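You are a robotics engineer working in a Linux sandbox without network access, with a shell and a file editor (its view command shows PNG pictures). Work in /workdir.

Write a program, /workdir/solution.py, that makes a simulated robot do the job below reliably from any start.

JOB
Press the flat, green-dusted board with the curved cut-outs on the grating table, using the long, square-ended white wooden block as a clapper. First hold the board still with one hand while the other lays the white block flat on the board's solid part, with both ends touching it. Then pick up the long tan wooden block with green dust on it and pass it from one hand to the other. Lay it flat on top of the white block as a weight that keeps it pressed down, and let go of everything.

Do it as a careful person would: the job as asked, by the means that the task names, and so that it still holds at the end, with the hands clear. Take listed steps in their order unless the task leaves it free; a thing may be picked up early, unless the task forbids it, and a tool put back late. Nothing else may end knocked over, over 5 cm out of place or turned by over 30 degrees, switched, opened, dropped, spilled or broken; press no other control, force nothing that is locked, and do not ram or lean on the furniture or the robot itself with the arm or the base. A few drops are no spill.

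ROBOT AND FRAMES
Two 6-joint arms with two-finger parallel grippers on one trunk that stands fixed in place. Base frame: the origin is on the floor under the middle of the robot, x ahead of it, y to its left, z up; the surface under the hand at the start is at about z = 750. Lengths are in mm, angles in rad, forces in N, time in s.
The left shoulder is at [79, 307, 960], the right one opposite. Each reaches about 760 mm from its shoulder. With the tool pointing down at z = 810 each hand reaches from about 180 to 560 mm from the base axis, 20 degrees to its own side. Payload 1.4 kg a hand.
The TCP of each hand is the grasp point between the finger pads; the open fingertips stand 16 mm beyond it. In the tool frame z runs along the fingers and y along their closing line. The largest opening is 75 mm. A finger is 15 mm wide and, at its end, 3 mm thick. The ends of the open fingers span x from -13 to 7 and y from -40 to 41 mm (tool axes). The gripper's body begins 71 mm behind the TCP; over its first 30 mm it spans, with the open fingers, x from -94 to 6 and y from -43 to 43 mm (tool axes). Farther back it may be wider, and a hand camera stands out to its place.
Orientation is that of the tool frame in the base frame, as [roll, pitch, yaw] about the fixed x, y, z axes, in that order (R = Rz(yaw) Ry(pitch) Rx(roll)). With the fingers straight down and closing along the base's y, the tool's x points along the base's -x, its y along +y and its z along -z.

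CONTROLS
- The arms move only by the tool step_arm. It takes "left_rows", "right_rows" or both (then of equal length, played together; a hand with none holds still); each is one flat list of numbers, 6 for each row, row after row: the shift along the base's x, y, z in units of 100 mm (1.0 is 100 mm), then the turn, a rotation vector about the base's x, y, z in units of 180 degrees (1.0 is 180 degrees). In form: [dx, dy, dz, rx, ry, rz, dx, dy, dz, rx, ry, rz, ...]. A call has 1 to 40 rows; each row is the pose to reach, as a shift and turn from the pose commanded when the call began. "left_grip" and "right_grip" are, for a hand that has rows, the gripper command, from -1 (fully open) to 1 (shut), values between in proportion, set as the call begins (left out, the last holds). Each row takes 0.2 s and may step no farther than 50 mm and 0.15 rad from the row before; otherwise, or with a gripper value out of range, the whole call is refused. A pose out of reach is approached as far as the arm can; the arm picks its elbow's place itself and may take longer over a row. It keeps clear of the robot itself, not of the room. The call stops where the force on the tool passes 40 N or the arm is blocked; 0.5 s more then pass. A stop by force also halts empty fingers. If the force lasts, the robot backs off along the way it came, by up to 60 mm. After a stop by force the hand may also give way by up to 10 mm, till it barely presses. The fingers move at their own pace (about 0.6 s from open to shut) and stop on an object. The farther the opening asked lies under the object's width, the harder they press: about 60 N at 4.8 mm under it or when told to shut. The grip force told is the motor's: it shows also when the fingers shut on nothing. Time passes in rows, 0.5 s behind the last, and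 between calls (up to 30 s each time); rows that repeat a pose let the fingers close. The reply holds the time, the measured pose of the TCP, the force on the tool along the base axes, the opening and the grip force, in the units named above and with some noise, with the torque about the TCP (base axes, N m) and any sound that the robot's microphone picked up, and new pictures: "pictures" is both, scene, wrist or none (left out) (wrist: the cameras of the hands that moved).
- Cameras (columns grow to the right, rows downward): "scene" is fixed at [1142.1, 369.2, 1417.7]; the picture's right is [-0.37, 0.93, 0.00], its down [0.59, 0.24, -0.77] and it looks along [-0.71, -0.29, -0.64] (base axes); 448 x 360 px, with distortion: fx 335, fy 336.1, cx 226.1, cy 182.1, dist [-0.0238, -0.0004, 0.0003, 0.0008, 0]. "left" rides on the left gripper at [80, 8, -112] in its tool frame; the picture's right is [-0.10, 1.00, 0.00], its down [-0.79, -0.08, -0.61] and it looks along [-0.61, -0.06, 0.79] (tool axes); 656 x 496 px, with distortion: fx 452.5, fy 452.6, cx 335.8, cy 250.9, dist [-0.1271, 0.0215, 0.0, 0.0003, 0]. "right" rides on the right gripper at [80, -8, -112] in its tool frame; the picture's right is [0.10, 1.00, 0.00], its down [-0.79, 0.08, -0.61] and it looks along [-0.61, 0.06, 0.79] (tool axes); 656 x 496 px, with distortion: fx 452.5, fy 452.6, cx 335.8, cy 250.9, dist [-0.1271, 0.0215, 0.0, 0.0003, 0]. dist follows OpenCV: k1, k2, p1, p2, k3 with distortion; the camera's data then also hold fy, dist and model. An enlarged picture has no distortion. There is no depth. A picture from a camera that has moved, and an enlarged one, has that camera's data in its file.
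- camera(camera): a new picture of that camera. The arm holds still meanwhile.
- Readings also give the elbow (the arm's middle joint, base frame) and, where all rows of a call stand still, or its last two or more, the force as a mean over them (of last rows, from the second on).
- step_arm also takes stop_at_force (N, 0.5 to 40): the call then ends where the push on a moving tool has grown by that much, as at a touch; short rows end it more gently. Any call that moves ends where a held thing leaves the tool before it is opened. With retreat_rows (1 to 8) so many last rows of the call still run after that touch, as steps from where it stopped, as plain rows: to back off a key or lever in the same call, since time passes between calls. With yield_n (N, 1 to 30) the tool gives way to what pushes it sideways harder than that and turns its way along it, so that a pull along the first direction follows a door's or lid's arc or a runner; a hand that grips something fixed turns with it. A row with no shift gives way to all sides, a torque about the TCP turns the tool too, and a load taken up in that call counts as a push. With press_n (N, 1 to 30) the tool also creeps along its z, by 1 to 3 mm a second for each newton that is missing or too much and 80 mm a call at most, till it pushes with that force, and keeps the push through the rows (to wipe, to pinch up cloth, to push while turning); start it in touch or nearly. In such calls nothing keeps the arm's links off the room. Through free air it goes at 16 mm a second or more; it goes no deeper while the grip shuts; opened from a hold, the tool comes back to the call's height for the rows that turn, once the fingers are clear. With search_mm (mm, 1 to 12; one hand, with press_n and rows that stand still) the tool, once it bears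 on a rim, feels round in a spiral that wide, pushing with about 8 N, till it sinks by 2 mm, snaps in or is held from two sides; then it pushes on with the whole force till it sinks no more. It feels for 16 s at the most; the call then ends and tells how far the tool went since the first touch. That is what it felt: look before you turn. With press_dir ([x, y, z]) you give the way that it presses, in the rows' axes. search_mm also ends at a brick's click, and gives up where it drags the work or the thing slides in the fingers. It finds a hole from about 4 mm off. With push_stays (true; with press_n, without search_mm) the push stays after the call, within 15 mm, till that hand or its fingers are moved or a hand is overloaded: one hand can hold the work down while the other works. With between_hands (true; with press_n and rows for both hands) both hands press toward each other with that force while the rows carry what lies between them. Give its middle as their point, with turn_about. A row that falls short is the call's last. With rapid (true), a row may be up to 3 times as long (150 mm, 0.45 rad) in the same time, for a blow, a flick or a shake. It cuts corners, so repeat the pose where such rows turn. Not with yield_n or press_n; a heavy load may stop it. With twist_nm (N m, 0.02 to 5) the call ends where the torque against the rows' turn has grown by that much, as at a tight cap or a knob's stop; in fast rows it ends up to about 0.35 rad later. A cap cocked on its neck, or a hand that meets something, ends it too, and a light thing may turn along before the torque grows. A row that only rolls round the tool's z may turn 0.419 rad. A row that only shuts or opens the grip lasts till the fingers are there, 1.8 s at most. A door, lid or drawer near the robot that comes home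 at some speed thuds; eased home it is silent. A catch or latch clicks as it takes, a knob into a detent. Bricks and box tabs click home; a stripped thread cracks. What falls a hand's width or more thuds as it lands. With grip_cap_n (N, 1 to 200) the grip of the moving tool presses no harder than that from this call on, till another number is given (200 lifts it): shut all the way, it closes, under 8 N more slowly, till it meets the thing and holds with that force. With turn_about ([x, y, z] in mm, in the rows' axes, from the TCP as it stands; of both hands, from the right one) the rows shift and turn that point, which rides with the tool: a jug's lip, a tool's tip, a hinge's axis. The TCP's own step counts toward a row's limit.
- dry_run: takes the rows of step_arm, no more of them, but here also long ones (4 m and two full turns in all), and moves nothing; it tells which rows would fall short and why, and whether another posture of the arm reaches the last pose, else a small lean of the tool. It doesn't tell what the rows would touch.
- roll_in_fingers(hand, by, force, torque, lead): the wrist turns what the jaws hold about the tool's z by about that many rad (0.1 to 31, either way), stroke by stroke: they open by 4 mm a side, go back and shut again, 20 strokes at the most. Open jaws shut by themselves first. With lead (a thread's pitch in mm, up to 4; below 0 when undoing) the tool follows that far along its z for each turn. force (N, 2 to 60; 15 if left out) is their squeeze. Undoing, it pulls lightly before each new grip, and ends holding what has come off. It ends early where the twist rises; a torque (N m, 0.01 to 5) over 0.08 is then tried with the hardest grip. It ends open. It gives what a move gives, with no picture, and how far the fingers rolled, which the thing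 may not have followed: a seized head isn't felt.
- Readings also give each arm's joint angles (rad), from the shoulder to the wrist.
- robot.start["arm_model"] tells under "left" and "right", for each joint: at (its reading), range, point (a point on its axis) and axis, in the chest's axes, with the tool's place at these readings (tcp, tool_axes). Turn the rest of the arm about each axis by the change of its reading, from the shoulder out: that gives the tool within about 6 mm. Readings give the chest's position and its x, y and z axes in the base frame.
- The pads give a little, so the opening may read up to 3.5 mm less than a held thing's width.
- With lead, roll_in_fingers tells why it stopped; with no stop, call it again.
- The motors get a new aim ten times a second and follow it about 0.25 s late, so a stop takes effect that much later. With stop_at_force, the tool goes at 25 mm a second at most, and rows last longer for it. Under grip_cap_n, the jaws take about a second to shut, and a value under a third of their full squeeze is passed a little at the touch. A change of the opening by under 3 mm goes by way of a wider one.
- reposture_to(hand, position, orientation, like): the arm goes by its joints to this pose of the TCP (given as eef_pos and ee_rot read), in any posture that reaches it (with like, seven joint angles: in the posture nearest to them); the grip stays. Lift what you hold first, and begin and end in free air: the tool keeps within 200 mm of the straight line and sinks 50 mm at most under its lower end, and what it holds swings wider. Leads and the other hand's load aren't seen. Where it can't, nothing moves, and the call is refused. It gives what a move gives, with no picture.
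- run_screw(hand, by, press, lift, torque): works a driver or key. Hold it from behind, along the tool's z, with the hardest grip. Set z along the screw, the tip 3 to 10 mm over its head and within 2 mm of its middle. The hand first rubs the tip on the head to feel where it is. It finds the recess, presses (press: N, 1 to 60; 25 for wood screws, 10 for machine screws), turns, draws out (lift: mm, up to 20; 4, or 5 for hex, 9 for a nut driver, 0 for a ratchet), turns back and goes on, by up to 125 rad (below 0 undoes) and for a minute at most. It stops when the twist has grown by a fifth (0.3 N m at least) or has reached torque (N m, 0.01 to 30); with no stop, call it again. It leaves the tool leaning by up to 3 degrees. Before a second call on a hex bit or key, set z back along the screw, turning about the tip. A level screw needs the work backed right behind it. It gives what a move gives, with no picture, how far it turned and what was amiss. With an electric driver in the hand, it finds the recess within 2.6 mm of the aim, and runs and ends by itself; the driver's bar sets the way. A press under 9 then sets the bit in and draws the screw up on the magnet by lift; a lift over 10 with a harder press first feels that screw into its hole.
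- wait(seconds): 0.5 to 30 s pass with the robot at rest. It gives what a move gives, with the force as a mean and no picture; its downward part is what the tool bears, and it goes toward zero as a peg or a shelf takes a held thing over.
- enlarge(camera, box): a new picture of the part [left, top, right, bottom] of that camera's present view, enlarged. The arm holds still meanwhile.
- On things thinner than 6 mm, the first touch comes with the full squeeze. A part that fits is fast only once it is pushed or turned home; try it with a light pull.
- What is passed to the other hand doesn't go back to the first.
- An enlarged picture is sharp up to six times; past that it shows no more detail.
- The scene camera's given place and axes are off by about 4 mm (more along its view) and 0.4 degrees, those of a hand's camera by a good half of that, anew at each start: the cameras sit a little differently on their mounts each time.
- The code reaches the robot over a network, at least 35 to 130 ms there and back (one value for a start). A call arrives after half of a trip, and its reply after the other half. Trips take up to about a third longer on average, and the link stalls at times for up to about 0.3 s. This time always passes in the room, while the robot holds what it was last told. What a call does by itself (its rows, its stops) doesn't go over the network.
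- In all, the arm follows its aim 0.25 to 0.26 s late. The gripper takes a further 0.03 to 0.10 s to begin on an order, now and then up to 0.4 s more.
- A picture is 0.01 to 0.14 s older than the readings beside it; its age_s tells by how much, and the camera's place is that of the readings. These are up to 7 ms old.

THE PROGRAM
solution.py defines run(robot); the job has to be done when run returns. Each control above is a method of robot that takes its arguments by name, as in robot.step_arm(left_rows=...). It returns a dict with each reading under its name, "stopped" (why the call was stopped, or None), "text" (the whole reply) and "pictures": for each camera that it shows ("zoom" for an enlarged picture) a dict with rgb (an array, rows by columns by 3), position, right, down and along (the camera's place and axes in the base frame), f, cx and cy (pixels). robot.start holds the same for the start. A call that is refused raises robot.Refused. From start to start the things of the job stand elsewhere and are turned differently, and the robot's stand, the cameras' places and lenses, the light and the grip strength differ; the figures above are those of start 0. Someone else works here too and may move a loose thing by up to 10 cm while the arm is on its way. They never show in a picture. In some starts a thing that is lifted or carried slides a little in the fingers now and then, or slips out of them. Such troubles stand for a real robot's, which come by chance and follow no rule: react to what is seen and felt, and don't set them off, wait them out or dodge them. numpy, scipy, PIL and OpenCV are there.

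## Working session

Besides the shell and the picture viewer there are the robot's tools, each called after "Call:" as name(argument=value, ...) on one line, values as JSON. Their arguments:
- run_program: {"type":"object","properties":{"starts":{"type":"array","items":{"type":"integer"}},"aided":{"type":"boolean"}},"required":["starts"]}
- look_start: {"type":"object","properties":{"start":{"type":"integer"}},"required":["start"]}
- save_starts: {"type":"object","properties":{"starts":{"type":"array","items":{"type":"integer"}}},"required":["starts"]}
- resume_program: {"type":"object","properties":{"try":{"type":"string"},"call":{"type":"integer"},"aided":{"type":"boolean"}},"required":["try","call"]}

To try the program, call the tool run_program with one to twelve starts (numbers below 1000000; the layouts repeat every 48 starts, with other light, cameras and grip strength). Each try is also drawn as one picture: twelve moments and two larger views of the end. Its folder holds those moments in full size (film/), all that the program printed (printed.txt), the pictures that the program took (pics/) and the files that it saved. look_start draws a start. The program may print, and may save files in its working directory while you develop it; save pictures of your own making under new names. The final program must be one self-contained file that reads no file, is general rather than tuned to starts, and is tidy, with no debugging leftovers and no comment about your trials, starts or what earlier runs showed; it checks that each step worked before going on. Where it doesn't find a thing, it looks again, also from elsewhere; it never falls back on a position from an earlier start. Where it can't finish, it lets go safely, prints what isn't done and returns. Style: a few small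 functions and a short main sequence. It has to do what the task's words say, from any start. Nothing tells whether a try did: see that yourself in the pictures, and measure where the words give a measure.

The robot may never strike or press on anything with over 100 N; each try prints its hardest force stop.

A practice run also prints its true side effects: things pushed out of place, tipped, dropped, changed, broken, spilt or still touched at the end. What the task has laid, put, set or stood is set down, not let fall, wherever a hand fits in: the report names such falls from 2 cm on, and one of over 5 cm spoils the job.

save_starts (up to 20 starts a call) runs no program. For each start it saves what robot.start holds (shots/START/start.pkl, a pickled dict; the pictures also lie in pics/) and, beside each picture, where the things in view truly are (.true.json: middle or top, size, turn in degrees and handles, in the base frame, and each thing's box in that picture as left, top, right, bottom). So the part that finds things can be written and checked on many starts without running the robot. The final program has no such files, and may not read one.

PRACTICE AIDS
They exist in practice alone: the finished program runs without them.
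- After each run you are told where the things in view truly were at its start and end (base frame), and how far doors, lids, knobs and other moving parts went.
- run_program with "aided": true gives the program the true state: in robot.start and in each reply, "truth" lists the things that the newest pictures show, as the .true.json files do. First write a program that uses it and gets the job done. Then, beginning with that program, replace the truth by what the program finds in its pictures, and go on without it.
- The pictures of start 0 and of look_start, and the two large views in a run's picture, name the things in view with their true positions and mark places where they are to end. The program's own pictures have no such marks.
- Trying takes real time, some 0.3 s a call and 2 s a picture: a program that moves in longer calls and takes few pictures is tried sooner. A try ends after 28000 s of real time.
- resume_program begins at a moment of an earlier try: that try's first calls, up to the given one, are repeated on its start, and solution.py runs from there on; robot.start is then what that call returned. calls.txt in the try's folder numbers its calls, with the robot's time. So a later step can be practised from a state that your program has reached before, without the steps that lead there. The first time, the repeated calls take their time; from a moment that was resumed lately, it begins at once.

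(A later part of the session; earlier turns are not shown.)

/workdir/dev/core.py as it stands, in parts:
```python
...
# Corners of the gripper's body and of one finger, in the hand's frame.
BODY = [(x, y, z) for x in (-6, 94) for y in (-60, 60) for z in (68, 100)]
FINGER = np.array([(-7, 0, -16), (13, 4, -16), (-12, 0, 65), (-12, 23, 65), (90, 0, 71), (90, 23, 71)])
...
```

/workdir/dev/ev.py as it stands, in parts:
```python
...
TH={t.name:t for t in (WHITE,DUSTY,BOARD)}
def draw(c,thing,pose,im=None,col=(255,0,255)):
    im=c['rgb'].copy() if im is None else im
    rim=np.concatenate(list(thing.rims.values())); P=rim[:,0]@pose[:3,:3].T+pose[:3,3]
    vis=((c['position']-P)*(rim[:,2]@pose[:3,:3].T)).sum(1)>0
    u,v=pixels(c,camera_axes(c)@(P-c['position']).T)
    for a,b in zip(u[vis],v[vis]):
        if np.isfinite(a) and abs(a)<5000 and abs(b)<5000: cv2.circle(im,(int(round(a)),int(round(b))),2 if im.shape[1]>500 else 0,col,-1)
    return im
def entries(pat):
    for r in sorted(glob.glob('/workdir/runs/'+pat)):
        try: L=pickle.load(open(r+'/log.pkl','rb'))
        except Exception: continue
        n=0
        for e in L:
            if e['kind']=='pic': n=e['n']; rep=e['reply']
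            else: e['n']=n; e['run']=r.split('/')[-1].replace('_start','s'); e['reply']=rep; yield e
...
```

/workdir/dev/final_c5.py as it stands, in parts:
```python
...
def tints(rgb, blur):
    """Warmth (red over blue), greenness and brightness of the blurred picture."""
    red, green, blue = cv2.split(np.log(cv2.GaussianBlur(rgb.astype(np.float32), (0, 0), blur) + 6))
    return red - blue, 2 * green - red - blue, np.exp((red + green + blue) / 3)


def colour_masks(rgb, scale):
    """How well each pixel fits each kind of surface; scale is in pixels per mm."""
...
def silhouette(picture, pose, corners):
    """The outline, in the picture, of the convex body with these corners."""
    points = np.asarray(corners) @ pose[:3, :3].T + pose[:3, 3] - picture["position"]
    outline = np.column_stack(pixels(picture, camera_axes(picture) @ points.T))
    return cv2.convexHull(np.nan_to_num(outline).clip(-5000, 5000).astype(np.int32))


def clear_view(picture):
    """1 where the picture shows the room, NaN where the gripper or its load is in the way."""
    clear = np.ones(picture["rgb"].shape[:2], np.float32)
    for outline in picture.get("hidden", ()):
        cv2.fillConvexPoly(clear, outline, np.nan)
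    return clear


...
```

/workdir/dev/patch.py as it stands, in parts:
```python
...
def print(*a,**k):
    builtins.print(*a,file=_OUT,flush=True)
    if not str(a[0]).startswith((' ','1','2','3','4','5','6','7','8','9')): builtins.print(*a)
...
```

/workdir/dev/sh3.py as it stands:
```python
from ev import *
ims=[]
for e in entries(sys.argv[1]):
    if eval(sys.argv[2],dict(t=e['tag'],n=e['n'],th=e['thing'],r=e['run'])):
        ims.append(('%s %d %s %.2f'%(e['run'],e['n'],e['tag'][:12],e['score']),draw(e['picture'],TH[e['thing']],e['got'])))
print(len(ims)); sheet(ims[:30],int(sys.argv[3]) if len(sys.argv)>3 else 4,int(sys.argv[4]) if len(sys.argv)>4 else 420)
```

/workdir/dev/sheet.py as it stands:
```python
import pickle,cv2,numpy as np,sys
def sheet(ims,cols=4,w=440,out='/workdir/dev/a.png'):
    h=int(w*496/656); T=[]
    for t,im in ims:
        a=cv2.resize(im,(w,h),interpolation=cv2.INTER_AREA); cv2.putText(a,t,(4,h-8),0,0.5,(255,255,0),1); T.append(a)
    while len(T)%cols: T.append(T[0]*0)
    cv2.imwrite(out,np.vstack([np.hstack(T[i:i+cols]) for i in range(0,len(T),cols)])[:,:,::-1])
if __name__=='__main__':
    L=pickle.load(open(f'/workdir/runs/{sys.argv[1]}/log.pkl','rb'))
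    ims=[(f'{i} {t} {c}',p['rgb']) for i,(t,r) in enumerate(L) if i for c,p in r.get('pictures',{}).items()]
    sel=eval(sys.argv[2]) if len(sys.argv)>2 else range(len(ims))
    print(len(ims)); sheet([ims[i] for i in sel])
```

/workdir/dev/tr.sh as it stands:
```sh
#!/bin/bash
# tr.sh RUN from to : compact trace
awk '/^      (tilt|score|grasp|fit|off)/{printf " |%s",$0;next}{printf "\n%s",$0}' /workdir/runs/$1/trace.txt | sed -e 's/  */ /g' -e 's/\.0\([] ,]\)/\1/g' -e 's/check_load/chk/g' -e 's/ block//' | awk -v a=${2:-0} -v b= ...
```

```bash
cd /workdir/dev; ./tr.sh 028_start107 60 175 420 | grep -v "^ *dry" | head -90
```

```text
 93 112.6 pick/release/fingers R p[321.2 -376.1 999.7] F[0.5 0.2 0.6] w74.6 0 
 94 114.2 pick/move R p[228.6 -285.7 886] F[2.7 0.4 1.1] w74.6 0 | tilt [-1.1 -1.6 -2. ] 227 | fit pick dusty 0.87 [282.9 -268.5 777.2 -1.6 0 0] err [-6.1 0.5 5.2 0.4] tilt 0
 96 118.4 pick/move R p[231.7 -267.3 847.9] F[-1.7 -0.9 2.5] w74.6 0 | tilt [-1. -1.7 -2. ] 237 | fit pick dusty 0.87 [286.1 -267 773.6 -1.6 0 0] err [-2.9 2 1.6 0.4] tilt 0
 98 123.1 pick/settle R p[232.1 -264.9 824.4] F[1.2 -0.6 0.3] w74.6 0 | tilt [-0.9 -1.5 -2. ] 177 | fit pick dusty 0.84 [249.1 -266.1 772.8 -1.7 0 0] err [-39.9 2.9 0.8 0.3] tilt 0
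Trouble: the dusty is not where it was expected.
100 127.1 make_room/park/move R p[231.3 -265.2 896.2] F[0 -0.4 -4.4] w74.6 0 
101 128.7 make_room/park/move R p[321.5 -379 994.2] F[-6.2 2.7 -3.7] w74.6 0 
102 129.7 make_room/park/move L p[318.4 379.2 989.7] F[2.2 0.7 0.4] w74.9 0 
103 130.6 make_room/park/move L p[318.8 379.9 990.7] F[-0.7 -0.7 -1.7] w74.9 0 
Trouble: the dusty is out of reach.
148 136.4 make_room/park/move R p[322 -379.3 994.4] F[-4 1.8 -2.4] w74.6 0 
149 137.2 make_room/park/move R p[321.3 -380.8 992.7] F[3.1 -0.9 2.3] w74.6 0 
150 138.2 make_room/park/move L p[319.1 380.2 991] F[-0.6 -0.3 -2.2] w74.9 0 
151 139 make_room/park/move L p[319.5 380.7 991.1] F[0.9 1.7 0.5] w74.9 0 
152 139.8 locate/lookouts/move L p[294.9 379.1 1001.1] F[4.8 -0.2 2.9] w74.9 0 | tilt [ 0.7 -3.3 -0.6] 46 | fit locate dusty 0.49 [480.5 138.7 772.5 -79.6 0 0] err [191.5 407.7 0.5 -77.6] tilt 0
154 144.6 locate/lookouts/move L p[285.4 143.6 1000.4] F[-5.2 3.8 -4.3] w74.9 0 | tilt [-1. -3.4 -0.4] 177 | fit locate dusty 0.51 [486.6 99.7 772.5 -78.5 0 0] err [197.6 368.7 0.5 -76.5] tilt 0
156 148.6 locate/lookouts/park/move L p[285.9 143.5 1000.4] F[-2.2 2.7 -1.7] w74.9 0 
157 150.6 locate/lookouts/park/move L p[317.7 375.4 989.9] F[-3.4 -2 -1.3] w74.9 0 
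158 151.4 locate/lookouts/move R p[293.4 -379.9 996.8] F[6.2 -0.5 2.5] w74.6 0 | tilt [-1.3 -0.4 -2. ] 292 | fit locate dusty 0.80 [285.7 -268.2 772.5 -2.1 0 0] err [-3.3 0.8 0.5 -0.1] tilt 0
160 156.2 locate/lookouts/move R p[283.2 -141 1001.8] F[-2.6 -2.6 -2.2] w74.6 0 | tilt [-0.9 -2.5 -2.1] 168 | fit locate dusty 0.85 [292.8 -269.8 772.5 -2.2 0 0] err [3.8 -0.8 0.5 -0.2] tilt 0
162 160.6 locate/lookouts/park/move R p[283.4 -140.8 1001.9] F[-3.2 -1.7 -1.4] w74.6 0 
163 162.6 locate/lookouts/park/move R p[320.7 -377.7 988.5] F[-5.3 2.3 -3.2] w74.6 0 
dusty right [ 233. -268. 776. -2. 0. 0.]
175 164.7 pick/release/fingers R p[320.9 -377.9 988.5] F[-3.1 1 -1.9] w74.6 0 
```

```bash
cd /workdir/dev; python3 sh3.py '028_start107' "th=='dusty block' and 90<n<100" 3 560
```

```text
3
```

View /workdir/dev/a.png

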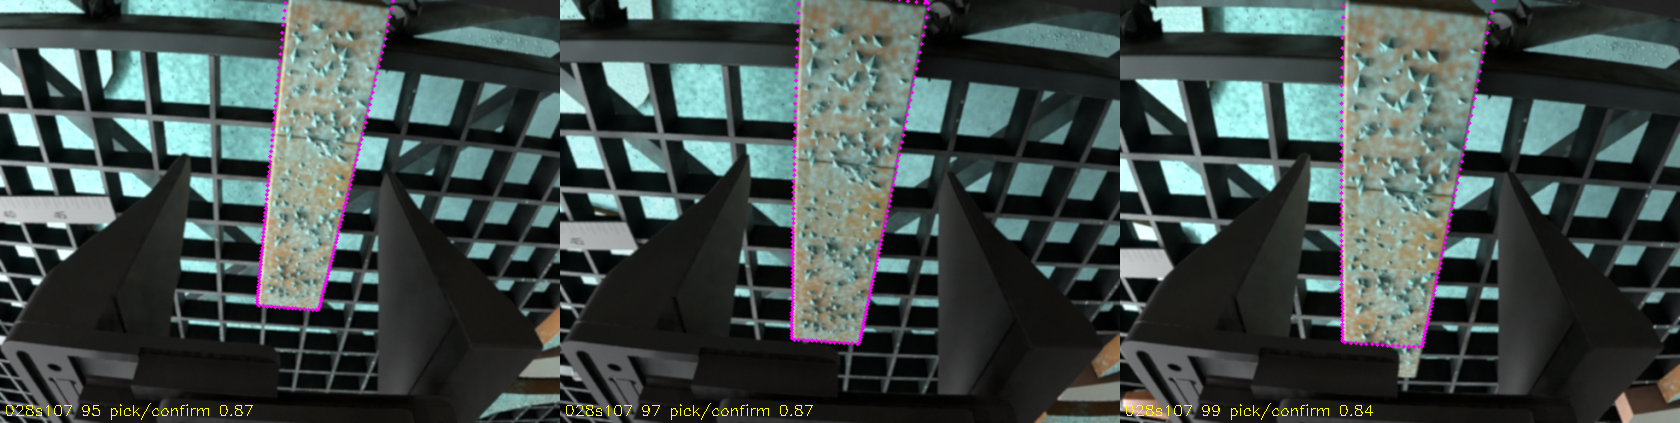

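```bash
cd /workdir/dev; cat ev.py; cat > t_body.py <<'E'
from ev import *
import cv2
ims=[]
for run,lo,hi in (('028_start107',94,100),('028_start110',0,20),('028_start111',0,20)):
  for e in entries(run):
    if lo<=e['n']<=hi and 'hidden' in e['picture'] and len(ims)<9:
        im=e['picture']['rgb'].copy()
        im=(255*(im/255.)**0.6).astype(np.uint8)
        for o in e['picture']['hidden']: cv2.polylines(im,[o],True,(255,0,0),1)
        ims.append(('%s %d'%(e['run'],e['n']),im))
sheet(ims,3,560)
E
python3 t_body.py
```

```text
import pickle,sys,glob,time,cv2,numpy as np
src=open('/workdir/dev/core.py').read().replace('#VISION\n',open('/workdir/dev/vision.py').read())
exec(src)
from sheet import sheet
TH={t.name:t for t in (WHITE,DUSTY,BOARD)}
def draw(c,thing,pose,im=None,col=(255,0,255)):
    im=c['rgb'].copy() if im is None else im
    rim=np.concatenate(list(thing.rims.values())); P=rim[:,0]@pose[:3,:3].T+pose[:3,3]
    vis=((c['position']-P)*(rim[:,2]@pose[:3,:3].T)).sum(1)>0
    u,v=pixels(c,camera_axes(c)@(P-c['position']).T)
    for a,b in zip(u[vis],v[vis]):
        if np.isfinite(a) and abs(a)<5000 and abs(b)<5000: cv2.circle(im,(int(round(a)),int(round(b))),2 if im.shape[1]>500 else 0,col,-1)
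    return im
def entries(pat):
    for r in sorted(glob.glob('/workdir/runs/'+pat)):
        try: L=pickle.load(open(r+'/log.pkl','rb'))
        except Exception: continue
        n=0
        for e in L:
            if e['kind']=='pic': n=e['n']; rep=e['reply']
            else: e['n']=n; e['run']=r.split('/')[-1].replace('_start','s'); e['reply']=rep; yield e
def f(v): return '['+' '.join('%5.1f'%x for x in v)+']'
if __name__=='__main__':
    ims=[]
    for e in entries(sys.argv[1]):
        if not eval(sys.argv[2],dict(t=e['tag'],n=e['n'],th=e['thing'],r=e['run'])): continue
        th=TH[e['thing']]; t0=time.time(); seen=0; sc,pose=fit(e['picture'],th,e['guess'],e['spread']); t=e['truth']; p=parts(pose)
        print(e['run'],e['n'],e['tag'].replace('fetch/','')[:22].ljust(22),th.name[:5],'err',f(np.r_[p[:3]-t['centre'],(p[3]-t['yaw']+90)%180-90]),'pitch/roll',f(p[4:]),'tilt',t['tilt'],'%.2f %d %.1fs'%(sc,seen,time.time()-t0))
        ims.append(('%s %d %.2f'%(e['run'],e['n'],sc),draw(e['picture'],th,pose)))
    sheet(ims[:30],6,300)
```

View /workdir/dev/a.png

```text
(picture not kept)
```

```bash
cd /workdir/dev; sed -i 's/for z in (68, 100)\]/for z in (61, 100)]/' core.py; grep -n "^BODY" core.py; ./tr.sh 028_start110 0 200 400 | grep -vE "^ *dry|make_room" | sed -e 's/fit [a-z_]* //' | cut -c1-330 | grep -E "fit|err|Trouble|block|right \[|left \[" | head -80
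```

```text
53:BODY = [(x, y, z) for x in (-6, 94) for y in (-60, 60) for z in (61, 100)]
white right [207. -75. 778. 0. -8. 0.]
 17 16.3 pick/move R p[205.9 -78.3 891] F[-1.9 -3.7 -1.6] w75.1 0 | tilt [-0.7 -1.4 4.2] 270 | white 0.80 [293.7 -68.8 776.6 -0.1 0 0] err [5.7 1.2 2.6 -0.1] tilt 0
 19 19.8 pick/move R p[223.6 -65.2 848.9] F[-0.1 -0.6 1.4] w75.1 0 | tilt [-0.8 -1.5 4.4] 337 | white 0.78 [322.8 -88.9 776.2 -0.7 0 0] err [-0.2 6.1 2.2 0.3] tilt 0
Trouble: the white is not where it was expected.
white right [249. -88. 780. -1. -8. 0.]
 35 34.4 pick/move R p[248.1 -89 892.2] F[-2.7 -4.2 -1.1] w75.1 0 | tilt [-0.6 -1.5 4.3] 315 | white 0.81 [367.9 -124.4 775.1 -0.9 0 0] err [2.9 0.6 1.1 0.1] tilt 0
Trouble: the white is not where it was expected.
white right [ 294. -123. 779. -1. -8. 0.]
 51 47.6 pick/move R p[293.1 -126.1 890] F[-3.5 -3 0.1] w75.1 0 | tilt [-0.7 -1.4 4.3] 352 | white 0.82 [366.7 -124 777.8 -1 0 0] err [1.7 1 3.8 -0] tilt 0
 53 52.3 pick/move R p[296.7 -122.2 849.3] F[1.2 -0.1 1.8] w75.1 0 | tilt [-0.5 -1.4 4.3] 455 | white 0.83 [365.6 -122.9 777.5 -0.9 0 0] err [0.6 2.1 3.5 0.1] tilt 0
 55 57.3 pick/settle R p[291.4 -121.2 828.8] F[0.7 -1.3 1.5] w75.1 0 | tilt [-0.6 -1.4 4.2] 356 | white 0.85 [366.4 -122.3 775.9 -0.9 0 0] err [1.4 2.7 1.9 0.1] tilt 0
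 59 65.7 pick/lift/carry/move R p[283.5 -126.8 886.3] F[0.7 0.1 -6] w49.9 51 | tilt [-0.6 -1.2 4.3] 387 | white 0.81 [356.6 -128 880.2 -1.5 2.8 -1.5] err [1.6 2 3.2 -0.5] tilt 3 | grasp [-73.3 -0.7 2.5 0.5 -8.1 -0.5]
 62 71.8 pass_over/carry/move R p[371.3 -162.4 892.8] F[-6.7 -2.4 -4.4] w49.9 51 | tilt [-0.5 -1.9 4.5] 272 | white 0.83 [371.7 -87.8 890.5 89.9 -0.1 1.4] err [-2.3 -1.8 1.5 -0.1] tilt 1 | grasp [-74.6 0.3 2.4 0.6 -8.4 -0.3]
 64 74.5 pass_over/carry/move R p[372.2 -162.3 886.2] F[0.7 0.8 -2] w49.9 51 | tilt [-0.5 -2.1 4.4] 327 | white 0.83 [372.2 -88.1 884.1 90.2 -0.3 0.6] err [-1.8 -2.1 2.1 0.2] tilt 1 | grasp [-74.2 0.3 2.5 0.6 -8.4 -0.3]
 66 79.8 pass_over/move L p[372.5 47.3 935] F[-4.3 3.4 -2.2] w75.1 0 | tilt [0.8 0.5 0.6] 407 | white 0.88 [375.4 -91.3 882.8 -89.2 -0.1 -0.8] err [1.4 -5.3 0.8 0.8] tilt 1
 68 84 pass_over/move L p[375.1 16.8 908.4] F[-6.8 4.5 -1.1] w75.1 0 | tilt [1. 0.2 0.6] 892 | white 0.83 [374.7 -91.8 882.3 -89.3 0 -0.8] err [0.7 -4.8 0.3 0.7] tilt 1
 77 99.7 pass_over/lift/carry/move L p[368.2 -9.2 881.5] F[4 -3.3 -5.2] w49.8 50 | tilt [1.3 0.3 0.4] 363 | white 0.80 [370.3 -80.9 872.1 -89 3.7 -1.1] err [1.3 -5.9 1.1 0] tilt 5 | grasp [-72.2 -0.9 4.7 0.8 -34.8 -1.2] | fit survey board 0.55 [543.1 159.1 761 -1.3 0 0] err [-7.9 7.1 0 -1.3] tilt 0
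 82 111 hold_board/move R p[337.7 44.7 939.6] F[-7.9 -8.1 -3.5] w0 36 | tilt [-1.1 -2.1 4. ] 185 | board 0.39 [549.9 157.2 764.9 -0.7 0 0] err [-1.1 5.2 3.9 -0.7] tilt 0
 84 115.6 hold_board/move R p[340 58.5 827.6] F[2 2.5 0.9] w0 36 | tilt [-1.6 -2.7 3.8] 205 | board 0.51 [545 149.9 768.7 -0.3 0 0] err [-6 -2.1 7.7 -0.3] tilt 0
 89 126.4 hold_board/bear_down R p[341 57.4 789.2] F[-2.1 -1.4 12] w0 36 | tilt [-1.5 -2.8 4. ] 212 | board 0.62 [553.6 140.4 766 -3 0 0] err [2.6 -12.6 5 -3] tilt 0 | fit survey board 0.51 [541.7 151.3 761 1.2 0 0] err [-9.3 -1.7 0 1.2] tilt 0 | tilt [-0.9 0.9 -0.3] 63 | fit set_down white 0.86 [445.3 249 877.1 -8.9 1.8 0] err 
 93 134.3 set_down/take_aim/carry/move L p[402.8 274.3 852.2] F[0 -1.5 0.7] w49.8 50 R[789.2][-3.5 -2.5 11.9] | tilt [-0.2 0.4 0.3] 69 | white 0.81 [475.2 270.1 848.5 -4.1 -1.1 0.3] err [2.2 2.1 -0.5 0.9] tilt 0 | grasp [-72.4 -1.1 5.1 0.7 -35.4 -1.3] | fit set_down white block 0.54 [466.5 270.1 848.3 -4.5 -1.1 0.3] err [-6.5 2.
 96 139 set_down/take_aim/carry/move L p[409.9 277.5 820.8] F[0 -0.1 -0.6] w49.8 50 R[789.2][-2.5 -1.8 12.5] | tilt [-0.4 0.6 0.1] 32 | white 0.81 [482.2 273.4 815.5 -4 0.1 -0.3] err [2.2 1.4 -1.5 -0] tilt 1 | grasp [-72.4 -1. 5.1 0.7 -35.6 -0.9] | fit set_down white block 0.53 [473.9 273.3 815.3 -4.1 0.1 -0.3] err [-6.1 1.3 -0.
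101 148.3 set_down/bear_down L p[415 277.7 798.3] F[-3.3 -0.1 8.1] w49.8 50 R[789.1][-3.2 -4.2 13.2] | tilt [ 0.4 -2.4 5.4] 177 | white 0.81 [487.8 279.7 798.1 0.8 -3.3 0.8] err [1.8 6.7 2.1 4.8] tilt 0 | grasp [-72.7 -0.9 4.5 0.3 -37.7 -0.6] | fit set_down white block 0.51 [479.5 273.8 796 -4 0 0] err [-6.5 0.8 0 0] tilt 0 | of
105 154.6 set_down/move L p[419.2 276.5 871.8] F[2.5 1.7 -3.6] w74.9 0 R[789.2][-2.6 -2.5 13.6] | white 0.62 [479.5 274.1 796 -4.1 0 0] err [-6.5 1.1 0 -0.1] tilt 0 | off white block [5.2 2.7 0. 0.6 0. 0. ]
dusty right [ 338. -279. 776. 32. -28. 0.]
114 171.9 pick/move R p[338.2 -281.4 884.2] F[4.5 -1.3 0.4] w75.1 0 | tilt [-2.1 -2.2 3.5] 657 | dusty 0.54 [393.5 -240.7 775.1 31.4 0 0] err [-0.5 1.3 3.1 0.4] tilt 0
116 175.2 pick/move R p[343 -272.3 848.7] F[2.5 0.2 1.7] w75.1 0 | tilt [-2.1 -2.3 3.7] 1224 | dusty 0.49 [394.2 -240.5 774.3 31.4 0 0] err [0.2 1.5 2.3 0.4] tilt 0
118 179.9 pick/settle R p[344.6 -271.9 827] F[-1 0.2 1.3] w75.1 0 | tilt [-2.1 -2.3 3.7] 847 | dusty 0.46 [391.6 -242.5 774.2 31.4 0 0] err [-2.4 -0.5 2.2 0.4] tilt 0
122 189 pick/lift/carry/move R p[324.7 -273.3 884.8] F[-0.8 0.6 -4.5] w49.8 51 | tilt [-1.9 -2. 3.9] 543 | dusty 0.23 [354.3 -246.4 833.1 33.5 27.6 2.6] err [-23.7 -4.4 -41.9 2.5] tilt 4 | grasp [-59.1 -4.8 27.7 -1.3 -52.1 0.3]
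Trouble: the swung down in the right hand.
dusty right [ 286. -300. 776. 31. -8. 0.]
140 209.5 pick/move R p[286.9 -305.3 884.3] F[1.5 -1.1 0.1] w74.4 0 | tilt [-0.8 -1.6 4.1] 420 | dusty 0.51 [335.2 -267 776.3 29.7 0 0] err [-19.8 -10 4.3 -0.3] tilt 0
142 214.2 pick/move R p[272.3 -301.9 846.9] F[2.5 -1.3 1.1] w74.4 0 | tilt [-0.7 -1.7 4.2] 476 | dusty 0.40 [353.6 -256.5 776 30 0 0] err [-1.4 0.5 4 -0] tilt 0
145 220.2 pick/settle R p[290.7 -293.3 827.9] F[-4.6 -0.1 0.3] w74.4 0 | tilt [-0.7 -1.7 4.4] 382 | dusty 0.35 [353.9 -257.5 775.9 29.8 0 0] err [-1.1 -0.5 3.9 -0.2] tilt 0
150 230.3 pick/lift/carry/move R p[278.8 -296.8 890] F[-2.4 0.8 -5.6] w49.6 50 | tilt [-0.6 -1.4 4.5] 318 | dusty 0.47 [339.4 -266.1 906.4 28.8 -24.7 1.2] err [-3.6 -7.1 27.4 -2.2] tilt 3 | grasp [-68.5 2.6 13.5 0.6 19.9 0.1]
153 235.8 pass_over/carry/move R p[374 -158.1 899.7] F[-5.3 -4.5 -4] w49.6 51 | tilt [0.1 0.3 4. ] 59 | dusty 0.45 [375.7 -95.9 947.5 88.8 -33 2.6] err [-1.3 -3.9 90.5 -2.2] tilt 28 | grasp [-78.2 0.1 -6.3 -0.8 49.5 -1.1]
155 239.3 pass_over/carry/move R p[372.3 -160.6 892.9] F[-2.8 -2.1 2.4] w49.6 51 ['right hand out of reach, approached as far as the arm can: row 4 (row 4: joint 4 at its end (1 is at the shoulder); short by 2 mm and 0.052 rad)'] | tilt [0.2 1.1 3.4] 119 | dusty 0.36 [371.6 -84 929.6 89.7 -18.3 -0.4] err [-3.4 19 90.6 -0.3] tilt
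157 244.3 pass_over/move L p[358.3 116.9 1012.6] F[-4.3 4.8 -3] w74.9 0 ['left hand out of reach, approached as far as the arm can: row 11 (row 11: the arm would meet the other arm; short by 10 mm and 0.035 rad)'] | tilt [1.3 0.5 0.3] 120 | dusty -0.00 [347 -109.4 939.4 -85.1 30.2 2.1] err [-28 -6.4 101.4 4.9] tilt 38
Trouble: the left hand does not see the dusty in the right hand.
163 253.9 pass_over/carry/move R p[372.8 -163.2 889.9] F[0.6 0.5 3.2] w49.7 51 ['right hand out of reach, approached as far as the arm can: row 1 (row 1: joint 4 at its end (1 is at the shoulder); short by 5 mm and 0.087 rad)'] | tilt [0.1 1.1 3.4] 147 | dusty 0.30 [372.1 -89 930.8 89.7 -22.6 -0.6] err [-2.9 16 93.8 -0.3] tilt 3
165 256.6 pass_over/carry/move R p[372.1 -164.8 888.4] F[3.3 2.6 4.1] w49.7 51 ['right hand out of reach, approached as far as the arm can: row 1 (row 1: joint 4 at its end (1 is at the shoulder); short by 2 mm and 0.087 rad)'] | tilt [0.1 1.1 3.3] 93 | dusty 0.27 [371.2 -86.7 923.2 89.5 -17.5 -0.6] err [-3.8 19.3 87.2 -0.5] til
167 261 pass_over/move L p[361.7 103.9 1008.3] F[-5.7 6.5 -3.9] w74.8 0 ['left hand out of reach, approached as far as the arm can: row 11 (row 11: the arm would meet the other arm; short by 17 mm and 0.07 rad)'] | tilt [1.4 0.4 0.3] 118 | dusty -0.01 [345.7 -125.8 931.5 -84.7 29.4 3.9] err [-29.3 -18.8 96.5 5.3] tilt 36
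Trouble: the left hand does not see the dusty in the right hand.
173 270.4 pass_over/carry/move R p[371.2 -167.5 885.2] F[-0.7 -0.4 2.7] w49.6 51 ['right hand out of reach, approached as far as the arm can: row 1 (row 1: joint 4 at its end (1 is at the shoulder); short by 3 mm and 0.087 rad)'] | tilt [0.3 1.3 3.2] 117 | dusty 0.29 [370.5 -91.3 920.9 89.8 -19.9 -0.9] err [-4.5 17.7 86.9 -0.2] 
175 273.4 pass_over/carry/move R p[371 -169.2 882.9] F[-3.7 -5.7 2.7] w49.7 51 ['right hand out of reach, approached as far as the arm can: row 1 (row 1: joint 4 at its end (1 is at the shoulder); short by 2 mm and 0.105 rad)'] | tilt [0.4 1.4 3.2] 104 | dusty 0.28 [370 -96.2 921.4 89.9 -22.8 -0.9] err [-5 13.8 88.4 -0.1] tilt 3
177 277.5 pass_over/move L p[357.9 102.6 1009.6] F[-4.6 3.9 -3.5] w74.9 0 ['left hand out of reach, approached as far as the arm can: row 10 (row 10: the arm would meet the other arm; short by 11 mm and 0.052 rad)'] | tilt [1.4 1. 0.2] 97 | dusty 0.02 [344.8 -125.8 930 -83.6 34.6 3.7] err [-29.2 -15.8 97 6.4] tilt 34
Trouble: the left hand does not see the dusty in the right hand.
183 286.7 pass_over/carry/move R p[370.3 -170.8 881.1] F[3 2.1 1.1] w49.7 51 ['right hand out of reach, approached as far as the arm can: row 1 (row 1: joint 4 at its end (1 is at the shoulder); short by 1 mm and 0.087 rad)'] | tilt [0.2 1.2 3.1] 111 | dusty 0.25 [369 -96.6 918.5 90.3 -22.4 -1.3] err [-5 15.4 87.5 0.3] tilt 33 |
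185 289.4 pass_over/carry/move R p[370.1 -171.8 880.2] F[1.3 0.1 2.2] w49.6 51 ['right hand out of reach, approached as far as the arm can: row 1 (row 1: joint 4 at its end (1 is at the shoulder); short by 1 mm and 0.087 rad)'] | tilt [-0.4 1.2 3.2] 31 | dusty 0.25 [369.1 -97.2 915.2 89.9 -21.5 -1.2] err [-4.9 14.8 84.2 0.9] til
187 294.2 pass_over/move L p[358.6 95.3 1006.2] F[-4.1 4 -2.5] w74.8 0 ['left hand out of reach, approached as far as the arm can: row 11 (row 11: the arm would meet the other arm; short by 30 mm and 0.122 rad)'] | tilt [1.4 0.5 0.4] 109 | dusty 0.03 [347.1 -134.4 919.6 -83.8 33 3.7] err [-26.9 -21.4 88.6 6.2] tilt 33
Trouble: the left hand does not see the dusty in the right hand.
193 303.1 pass_over/carry/move R p[369.4 -173.9 878.2] F[0.3 -0.6 2.5] w49.6 51 ['right hand out of reach, approached as far as the arm can: row 1 (row 1: joint 4 at its end (1 is at the shoulder); short by 1 mm and 0.087 rad)'] | tilt [0.3 1.5 2.9] 148 | dusty 0.24 [368.3 -99.2 916.8 90 -23 -0.9] err [-4.7 14.8 86.8 1] tilt 32 
195 306.4 pass_over/carry/move R p[369.5 -174.2 877.4] F[-0.7 -2.1 2.4] w49.6 51 ['right hand out of reach, approached as far as the arm can: row 1 (row 1: joint 4 at its end (1 is at the shoulder); short by 2 mm and 0.087 rad)'] | tilt [0.5 1.9 2.7] 38 | dusty 0.23 [367.7 -99.6 919.2 90.3 -24.3 -1.2] err [-5.3 14.4 90.2 0.3] ti
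197 311.4 pass_over/move L p[354.2 103.9 1007.3] F[0.6 0.1 0.5] w74.9 0 ['left hand out of reach, approached as far as the arm can: row 10 (row 10: the arm would meet the other arm; short by 26 mm and 0.105 rad)'] | tilt [1.1 0.8 0.2] 72 | dusty 0.00 [342.7 -139.6 922.6 -81.2 35.9 5.5] err [-30.3 -25.6 93.6 8.8] tilt 32
Trouble: the left hand does not see the dusty in the right hand.
```

```bash
cd /workdir/dev; cat > t_m2.py <<'E'
from ev import *
ims=[]
for e in entries(sys.argv[1]):
    if eval(sys.argv[2],dict(t=e['tag'],n=e['n'],th=e['thing'],r=e['run'])):
        p=e['picture']; scale=p['f']/norm(e['guess'][:3,3]-p['position'])
        m=colour_masks(p['rgb'],scale)
        ims.append(('%s %d %.2f'%(e['run'],e['n'],e['score']),draw(p,TH[e['thing']],e['got'])))
        ims.append(('R wood G dusty B white',(255*np.dstack([m['wood'],m['dusty'],m['white']])).astype(np.uint8)))
sheet(ims[:24],4,420)
E
python3 t_m2.py 028_start110 "th=='dusty block' and n in (115,119,123,146,151,154)"
```

```text
(no output)
```

View /workdir/dev/a.png

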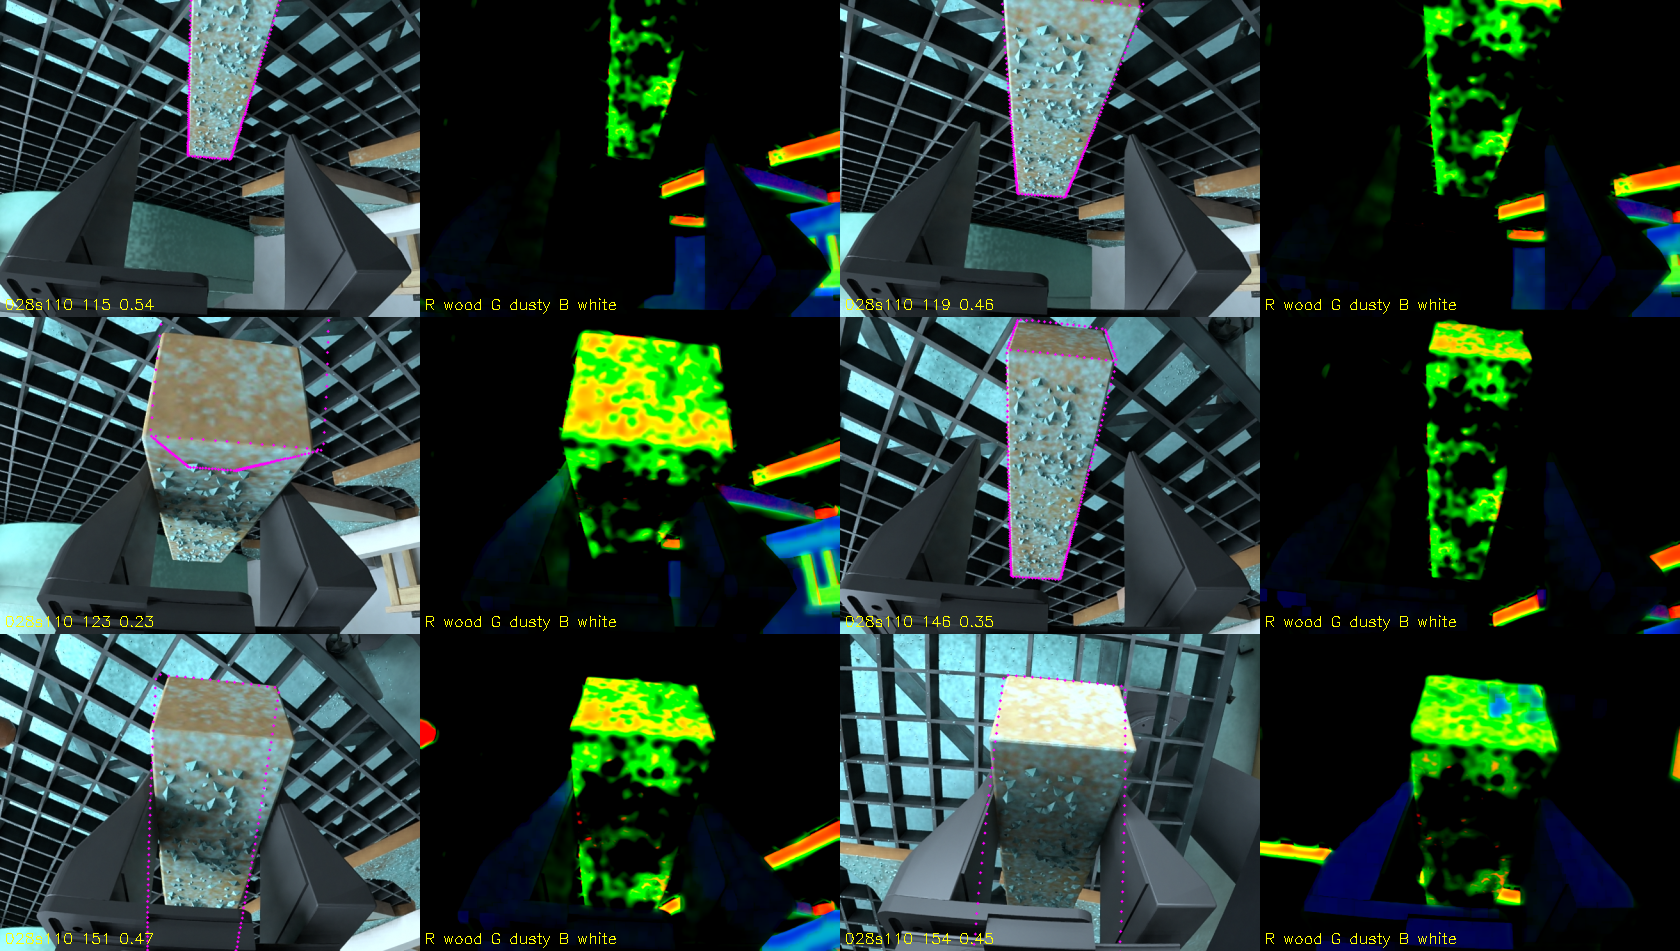

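```bash
cd /workdir/dev; ls ../shots | wc -l; ls -d ../runs/*/log.pkl | wc -l; cat > t_wb.py <<'E'
from ev import *
rows={}
def region(p,pose,pts):
    m=np.zeros(p['rgb'].shape[:2],np.uint8); cv2.fillConvexPoly(m,silhouette(p,pose,pts),1); return m>0
for pat in ('01[89]_*','02*'):
  for e in entries(pat):
    p=e['picture']
    if 'hidden' not in p or len(p['hidden'])<3 or e['tag'].split('/')[0] not in('pick','pass_over') or e['thing']=='board' or e['score']<0.3: continue
    side=[k for k in e['reply']['pictures']][0]
    hid=np.isnan(clear_view(p))
    fin=np.zeros(hid.shape,np.uint8)
    for o in p['hidden'][1:3]: cv2.fillConvexPoly(fin,o,1)
    fin=cv2.erode(fin,np.ones((21,21),np.uint8))>0
    w,g,l=tints(p['rgb'],1.5)
    th=TH[e['thing']]
    top=region(p,e['got'],th.corners[:4]*(0.95,0.7,1))&~hid
    if top.sum()<2000: continue
    rgb=p['rgb'].astype(float)
    def tint(m):
        r,gg,b=np.log(rgb[m].mean(0)); return r-b,2*gg-r-b,np.exp((r+gg+b)/3)
    rows.setdefault((e['run'].split('s')[1],side,e['thing'][:5]),[]).append(np.r_[tint(fin),tint(top),np.median(w[fin]),np.median(g[fin])])
out=[]
for k in sorted(rows,key=lambda k:(k[2],np.median(rows[k],0)[0])):
    a=np.array(rows[k]); m=np.median(a,0); out.append((k,a))
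    print(k,len(a),'fin %.2f %.2f %3.0f (sd %.2f %.2f) top %.2f %.2f %3.0f  diff %.2f %.2f'%(*m[:3],*a[:,:2].std(0),*m[3:6],*(m[3:5]-m[:2])))
pickle.dump(out,open('wb.pkl','wb'))
E
python3 t_wb.py > o1.txt; wc -l o1.txt; awk 'NR%3==1' o1.txt; grep "'110'" o1.txt
```

```text
48
78
140 o1.txt
('110', 'right', 'dusty') 6 fin -0.25 0.09  52 (sd 0.00 0.00) top -0.23 0.27 152  diff 0.02 0.18
('44', 'right', 'dusty') 4 fin -0.11 0.03  66 (sd 0.00 0.01) top -0.11 0.22 166  diff -0.00 0.19
('29', 'right', 'dusty') 10 fin -0.09 -0.04  54 (sd 0.00 0.00) top -0.08 0.17 144  diff 0.01 0.20
('13', 'left', 'dusty') 2 fin -0.07 0.03  52 (sd 0.00 0.00) top -0.11 0.24  78  diff -0.03 0.21
('15', 'left', 'dusty') 2 fin -0.07 -0.01  59 (sd 0.00 0.00) top -0.11 0.19 123  diff -0.04 0.19
('9', 'left', 'dusty') 2 fin -0.06 -0.00  65 (sd 0.00 0.00) top -0.09 0.18 139  diff -0.03 0.18
('111', 'left', 'dusty') 2 fin -0.05 -0.02  52 (sd 0.00 0.00) top -0.08 0.19  96  diff -0.03 0.21
('38', 'right', 'dusty') 6 fin -0.05 0.03  49 (sd 0.00 0.00) top -0.04 0.23 125  diff 0.01 0.20
('22', 'left', 'dusty') 2 fin -0.04 0.04  55 (sd 0.00 0.00) top -0.06 0.22 104  diff -0.01 0.17
('33', 'right', 'dusty') 3 fin -0.04 0.04  64 (sd 0.00 0.00) top -0.03 0.23 148  diff 0.00 0.19
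('8', 'left', 'dusty') 4 fin -0.03 0.02  59 (sd 0.00 0.00) top -0.05 0.22 108  diff -0.02 0.20
('33', 'left', 'dusty') 2 fin -0.02 0.04  51 (sd 0.00 0.00) top -0.01 0.23 100  diff 0.01 0.19
('45', 'left', 'dusty') 2 fin -0.02 0.05  41 (sd 0.00 0.00) top -0.04 0.24  89  diff -0.02 0.19
('38', 'left', 'dusty') 2 fin -0.01 0.04  51 (sd 0.00 0.00) top 0.00 0.23  96  diff 0.01 0.19
('9', 'right', 'dusty') 4 fin -0.01 0.01  42 (sd 0.01 0.01) top -0.01 0.16 166  diff -0.00 0.16
('26', 'left', 'dusty') 2 fin -0.00 0.06  60 (sd 0.00 0.00) top 0.01 0.24 119  diff 0.01 0.18
('47', 'right', 'dusty') 3 fin -0.00 0.02  43 (sd 0.00 0.00) top -0.02 0.20 155  diff -0.02 0.18
('11', 'left', 'dusty') 2 fin 0.00 0.05  44 (sd 0.00 0.00) top 0.01 0.23  89  diff 0.01 0.18
('39', 'right', 'dusty') 3 fin 0.00 0.03  31 (sd 0.00 0.00) top -0.02 0.20 126  diff -0.03 0.17
('17', 'right', 'dusty') 4 fin 0.01 -0.00  38 (sd 0.01 0.01) top -0.02 0.20 116  diff -0.03 0.20
('34', 'right', 'dusty') 4 fin 0.02 0.04  44 (sd 0.01 0.01) top 0.00 0.21 153  diff -0.02 0.17
('42', 'right', 'dusty') 3 fin 0.04 0.04  33 (sd 0.00 0.00) top 0.05 0.21 111  diff 0.01 0.17
('20', 'left', 'dusty') 2 fin 0.05 0.03  46 (sd 0.00 0.00) top 0.00 0.23  99  diff -0.05 0.19
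('10', 'left', 'dusty') 2 fin 0.07 -0.01  52 (sd 0.00 0.00) top 0.05 0.18  99  diff -0.03 0.20
('17', 'left', 'dusty') 2 fin 0.10 0.02  45 (sd 0.00 0.00) top 0.05 0.23  92  diff -0.05 0.20
('14', 'left', 'white') 4 fin -0.13 0.09  30 (sd 0.01 0.01) top -0.06 0.04 162  diff 0.06 -0.04
('13', 'left', 'white') 4 fin -0.07 0.02  50 (sd 0.00 0.00) top -0.04 0.00 190  diff 0.03 -0.02
('30', 'left', 'white') 2 fin -0.07 0.01  58 (sd 0.00 0.00) top -0.01 -0.01 226  diff 0.05 -0.02
('12', 'left', 'white') 4 fin -0.06 0.05  34 (sd 0.01 0.01) top 0.00 0.03 174  diff 0.06 -0.02
('27', 'left', 'white') 9 fin -0.05 0.01  31 (sd 0.02 0.01) top 0.00 -0.01 183  diff 0.05 -0.02
('41', 'right', 'white') 5 fin -0.05 0.01  32 (sd 0.01 0.00) top 0.00 -0.01 167  diff 0.05 -0.02
('21', 'left', 'white') 4 fin -0.04 0.04  31 (sd 0.01 0.01) top 0.00 0.02 157  diff 0.04 -0.03
('33', 'left', 'white') 2 fin -0.03 0.04  57 (sd 0.00 0.00) top 0.01 0.01 200  diff 0.05 -0.03
('45', 'left', 'white') 2 fin -0.03 0.05  45 (sd 0.00 0.00) top 0.01 0.00 188  diff 0.04 -0.04
('3', 'left', 'white') 4 fin -0.03 0.05  48 (sd 0.00 0.00) top -0.01 0.01 201  diff 0.02 -0.04
('38', 'left', 'white') 2 fin -0.02 0.04  55 (sd 0.00 0.00) top 0.01 0.01 212  diff 0.03 -0.04
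('6', 'left', 'white') 2 fin -0.01 -0.02  48 (sd 0.00 0.00) top 0.01 -0.04 191  diff 0.02 -0.02
('43', 'right', 'white') 6 fin -0.00 -0.00  29 (sd 0.00 0.00) top 0.03 -0.01 151  diff 0.04 -0.01
('34', 'left', 'white') 2 fin 0.00 0.03  59 (sd 0.00 0.00) top 0.05 0.01 204  diff 0.05 -0.02
('27', 'right', 'white') 9 fin 0.01 0.00  37 (sd 0.01 0.01) top 0.03 -0.01 194  diff 0.03 -0.01
('25', 'left', 'white') 13 fin 0.01 0.02  34 (sd 0.01 0.01) top 0.05 0.01 179  diff 0.04 -0.01
('17', 'right', 'white') 6 fin 0.02 0.03  23 (sd 0.01 0.01) top 0.05 0.01 143  diff 0.03 -0.02
('23', 'right', 'white') 19 fin 0.04 -0.02  29 (sd 0.01 0.01) top 0.05 -0.02 165  diff 0.02 -0.00
('20', 'left', 'white') 2 fin 0.05 0.03  42 (sd 0.01 0.00) top 0.05 -0.01 179  diff -0.00 -0.04
('29', 'left', 'white') 10 fin 0.05 -0.02  38 (sd 0.01 0.01) top 0.08 -0.03 186  diff 0.03 -0.01
('8', 'right', 'white') 8 fin 0.07 0.02  44 (sd 0.01 0.00) top 0.10 0.01 196  diff 0.03 -0.00
('46', 'right', 'white') 4 fin 0.09 -0.02  33 (sd 0.00 0.01) top 0.11 -0.02 170  diff 0.02 -0.00
('110', 'right', 'dusty') 6 fin -0.25 0.09  52 (sd 0.00 0.00) top -0.23 0.27 152  diff 0.02 0.18
('110', 'right', 'white') 6 fin -0.25 0.13  35 (sd 0.01 0.01) top -0.15 0.08 193  diff 0.10 -0.05
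('110', 'left', 'white') 2 fin 0.04 0.03  54 (sd 0.00 0.00) top 0.06 0.00 220  diff 0.02 -0.03
```

Call:
save_starts(starts=[110,500,501,502,503,504,505,506,507,508,509,510,511,512,513,514,515,516,517,518])

```text
shots/110: start.pkl, pics/000_scene.true.json, pics/000_right.true.json, pics/000_left.true.json
shots/500: start.pkl, pics/000_scene.true.json, pics/000_right.true.json, pics/000_left.true.json
shots/501: start.pkl, pics/000_scene.true.json, pics/000_right.true.json, pics/000_left.true.json
shots/502: start.pkl, pics/000_scene.true.json, pics/000_right.true.json, pics/000_left.true.json
shots/503: start.pkl, pics/000_scene.true.json, pics/000_right.true.json, pics/000_left.true.json
shots/504: start.pkl, pics/000_scene.true.json, pics/000_right.true.json, pics/000_left.true.json
shots/505: start.pkl, pics/000_scene.true.json, pics/000_right.true.json, pics/000_left.true.json
shots/506: start.pkl, pics/000_scene.true.json, pics/000_right.true.json, pics/000_left.true.json
shots/507: start.pkl, pics/000_scene.true.json, pics/000_right.true.json, pics/000_left.true.json
shots/508: start.pkl, pics/000_scene.true.json, pics/000_right.true.json, pics/000_left.true.json
shots/509: start.pkl, pics/000_scene.true.json, pics/000_right.true.json, pics/000_left.true.json
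shots/510: start.pkl, pics/000_scene.true.json, pics/000_right.true.json, pics/000_left.true.json
shots/511: start.pkl, pics/000_scene.true.json, pics/000_right.true.json, pics/000_left.true.json
shots/512: start.pkl, pics/000_scene.true.json, pics/000_right.true.json, pics/000_left.true.json
shots/513: start.pkl, pics/000_scene.true.json, pics/000_right.true.json, pics/000_left.true.json
shots/514: start.pkl, pics/000_scene.true.json, pics/000_right.true.json, pics/000_left.true.json
shots/515: start.pkl, pics/000_scene.true.json, pics/000_right.true.json, pics/000_left.true.json
shots/516: start.pkl, pics/000_scene.true.json, pics/000_right.true.json, pics/000_left.true.json
shots/517: start.pkl, pics/000_scene.true.json, pics/000_right.true.json, pics/000_left.true.json
shots/518: start.pkl, pics/000_scene.true.json, pics/000_right.true.json, pics/000_left.true.json
```

Call:
save_starts(starts=[519,520,521,522,523,524,525,526,527,528,529,530,531,532,533,534,535,536,537,538])

```text
shots/519: start.pkl, pics/000_scene.true.json, pics/000_right.true.json, pics/000_left.true.json
shots/520: start.pkl, pics/000_scene.true.json, pics/000_right.true.json, pics/000_left.true.json
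shots/521: start.pkl, pics/000_scene.true.json, pics/000_right.true.json, pics/000_left.true.json
shots/522: start.pkl, pics/000_scene.true.json, pics/000_right.true.json, pics/000_left.true.json
shots/523: start.pkl, pics/000_scene.true.json, pics/000_right.true.json, pics/000_left.true.json
shots/524: start.pkl, pics/000_scene.true.json, pics/000_right.true.json, pics/000_left.true.json
shots/525: start.pkl, pics/000_scene.true.json, pics/000_right.true.json, pics/000_left.true.json
shots/526: start.pkl, pics/000_scene.true.json, pics/000_right.true.json, pics/000_left.true.json
shots/527: start.pkl, pics/000_scene.true.json, pics/000_right.true.json, pics/000_left.true.json
shots/528: start.pkl, pics/000_scene.true.json, pics/000_right.true.json, pics/000_left.true.json
shots/529: start.pkl, pics/000_scene.true.json, pics/000_right.true.json, pics/000_left.true.json
shots/530: start.pkl, pics/000_scene.true.json, pics/000_right.true.json, pics/000_left.true.json
shots/531: start.pkl, pics/000_scene.true.json, pics/000_right.true.json, pics/000_left.true.json
shots/532: start.pkl, pics/000_scene.true.json, pics/000_right.true.json, pics/000_left.true.json
shots/533: start.pkl, pics/000_scene.true.json, pics/000_right.true.json, pics/000_left.true.json
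shots/534: start.pkl, pics/000_scene.true.json, pics/000_right.true.json, pics/000_left.true.json
shots/535: start.pkl, pics/000_scene.true.json, pics/000_right.true.json, pics/000_left.true.json
shots/536: start.pkl, pics/000_scene.true.json, pics/000_right.true.json, pics/000_left.true.json
shots/537: start.pkl, pics/000_scene.true.json, pics/000_right.true.json, pics/000_left.true.json
shots/538: start.pkl, pics/000_scene.true.json, pics/000_right.true.json, pics/000_left.true.json
```

Call:
save_starts(starts=[539,540,541,542,543,544,545,546,547,548,549,550,551,552,553,554,555,556,557,558])

```text
shots/539: start.pkl, pics/000_scene.true.json, pics/000_right.true.json, pics/000_left.true.json
shots/540: start.pkl, pics/000_scene.true.json, pics/000_right.true.json, pics/000_left.true.json
shots/541: start.pkl, pics/000_scene.true.json, pics/000_right.true.json, pics/000_left.true.json
shots/542: start.pkl, pics/000_scene.true.json, pics/000_right.true.json, pics/000_left.true.json
shots/543: start.pkl, pics/000_scene.true.json, pics/000_right.true.json, pics/000_left.true.json
shots/544: start.pkl, pics/000_scene.true.json, pics/000_right.true.json, pics/000_left.true.json
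shots/545: start.pkl, pics/000_scene.true.json, pics/000_right.true.json, pics/000_left.true.json
shots/546: start.pkl, pics/000_scene.true.json, pics/000_right.true.json, pics/000_left.true.json
shots/547: start.pkl, pics/000_scene.true.json, pics/000_right.true.json, pics/000_left.true.json
shots/548: start.pkl, pics/000_scene.true.json, pics/000_right.true.json, pics/000_left.true.json
shots/549: start.pkl, pics/000_scene.true.json, pics/000_right.true.json, pics/000_left.true.json
shots/550: start.pkl, pics/000_scene.true.json, pics/000_right.true.json, pics/000_left.true.json
shots/551: start.pkl, pics/000_scene.true.json, pics/000_right.true.json, pics/000_left.true.json
shots/552: start.pkl, pics/000_scene.true.json, pics/000_right.true.json, pics/000_left.true.json
shots/553: start.pkl, pics/000_scene.true.json, pics/000_right.true.json, pics/000_left.true.json
shots/554: start.pkl, pics/000_scene.true.json, pics/000_right.true.json, pics/000_left.true.json
shots/555: start.pkl, pics/000_scene.true.json, pics/000_right.true.json, pics/000_left.true.json
shots/556: start.pkl, pics/000_scene.true.json, pics/000_right.true.json, pics/000_left.true.json
shots/557: start.pkl, pics/000_scene.true.json, pics/000_right.true.json, pics/000_left.true.json
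shots/558: start.pkl, pics/000_scene.true.json, pics/000_right.true.json, pics/000_left.true.json
```

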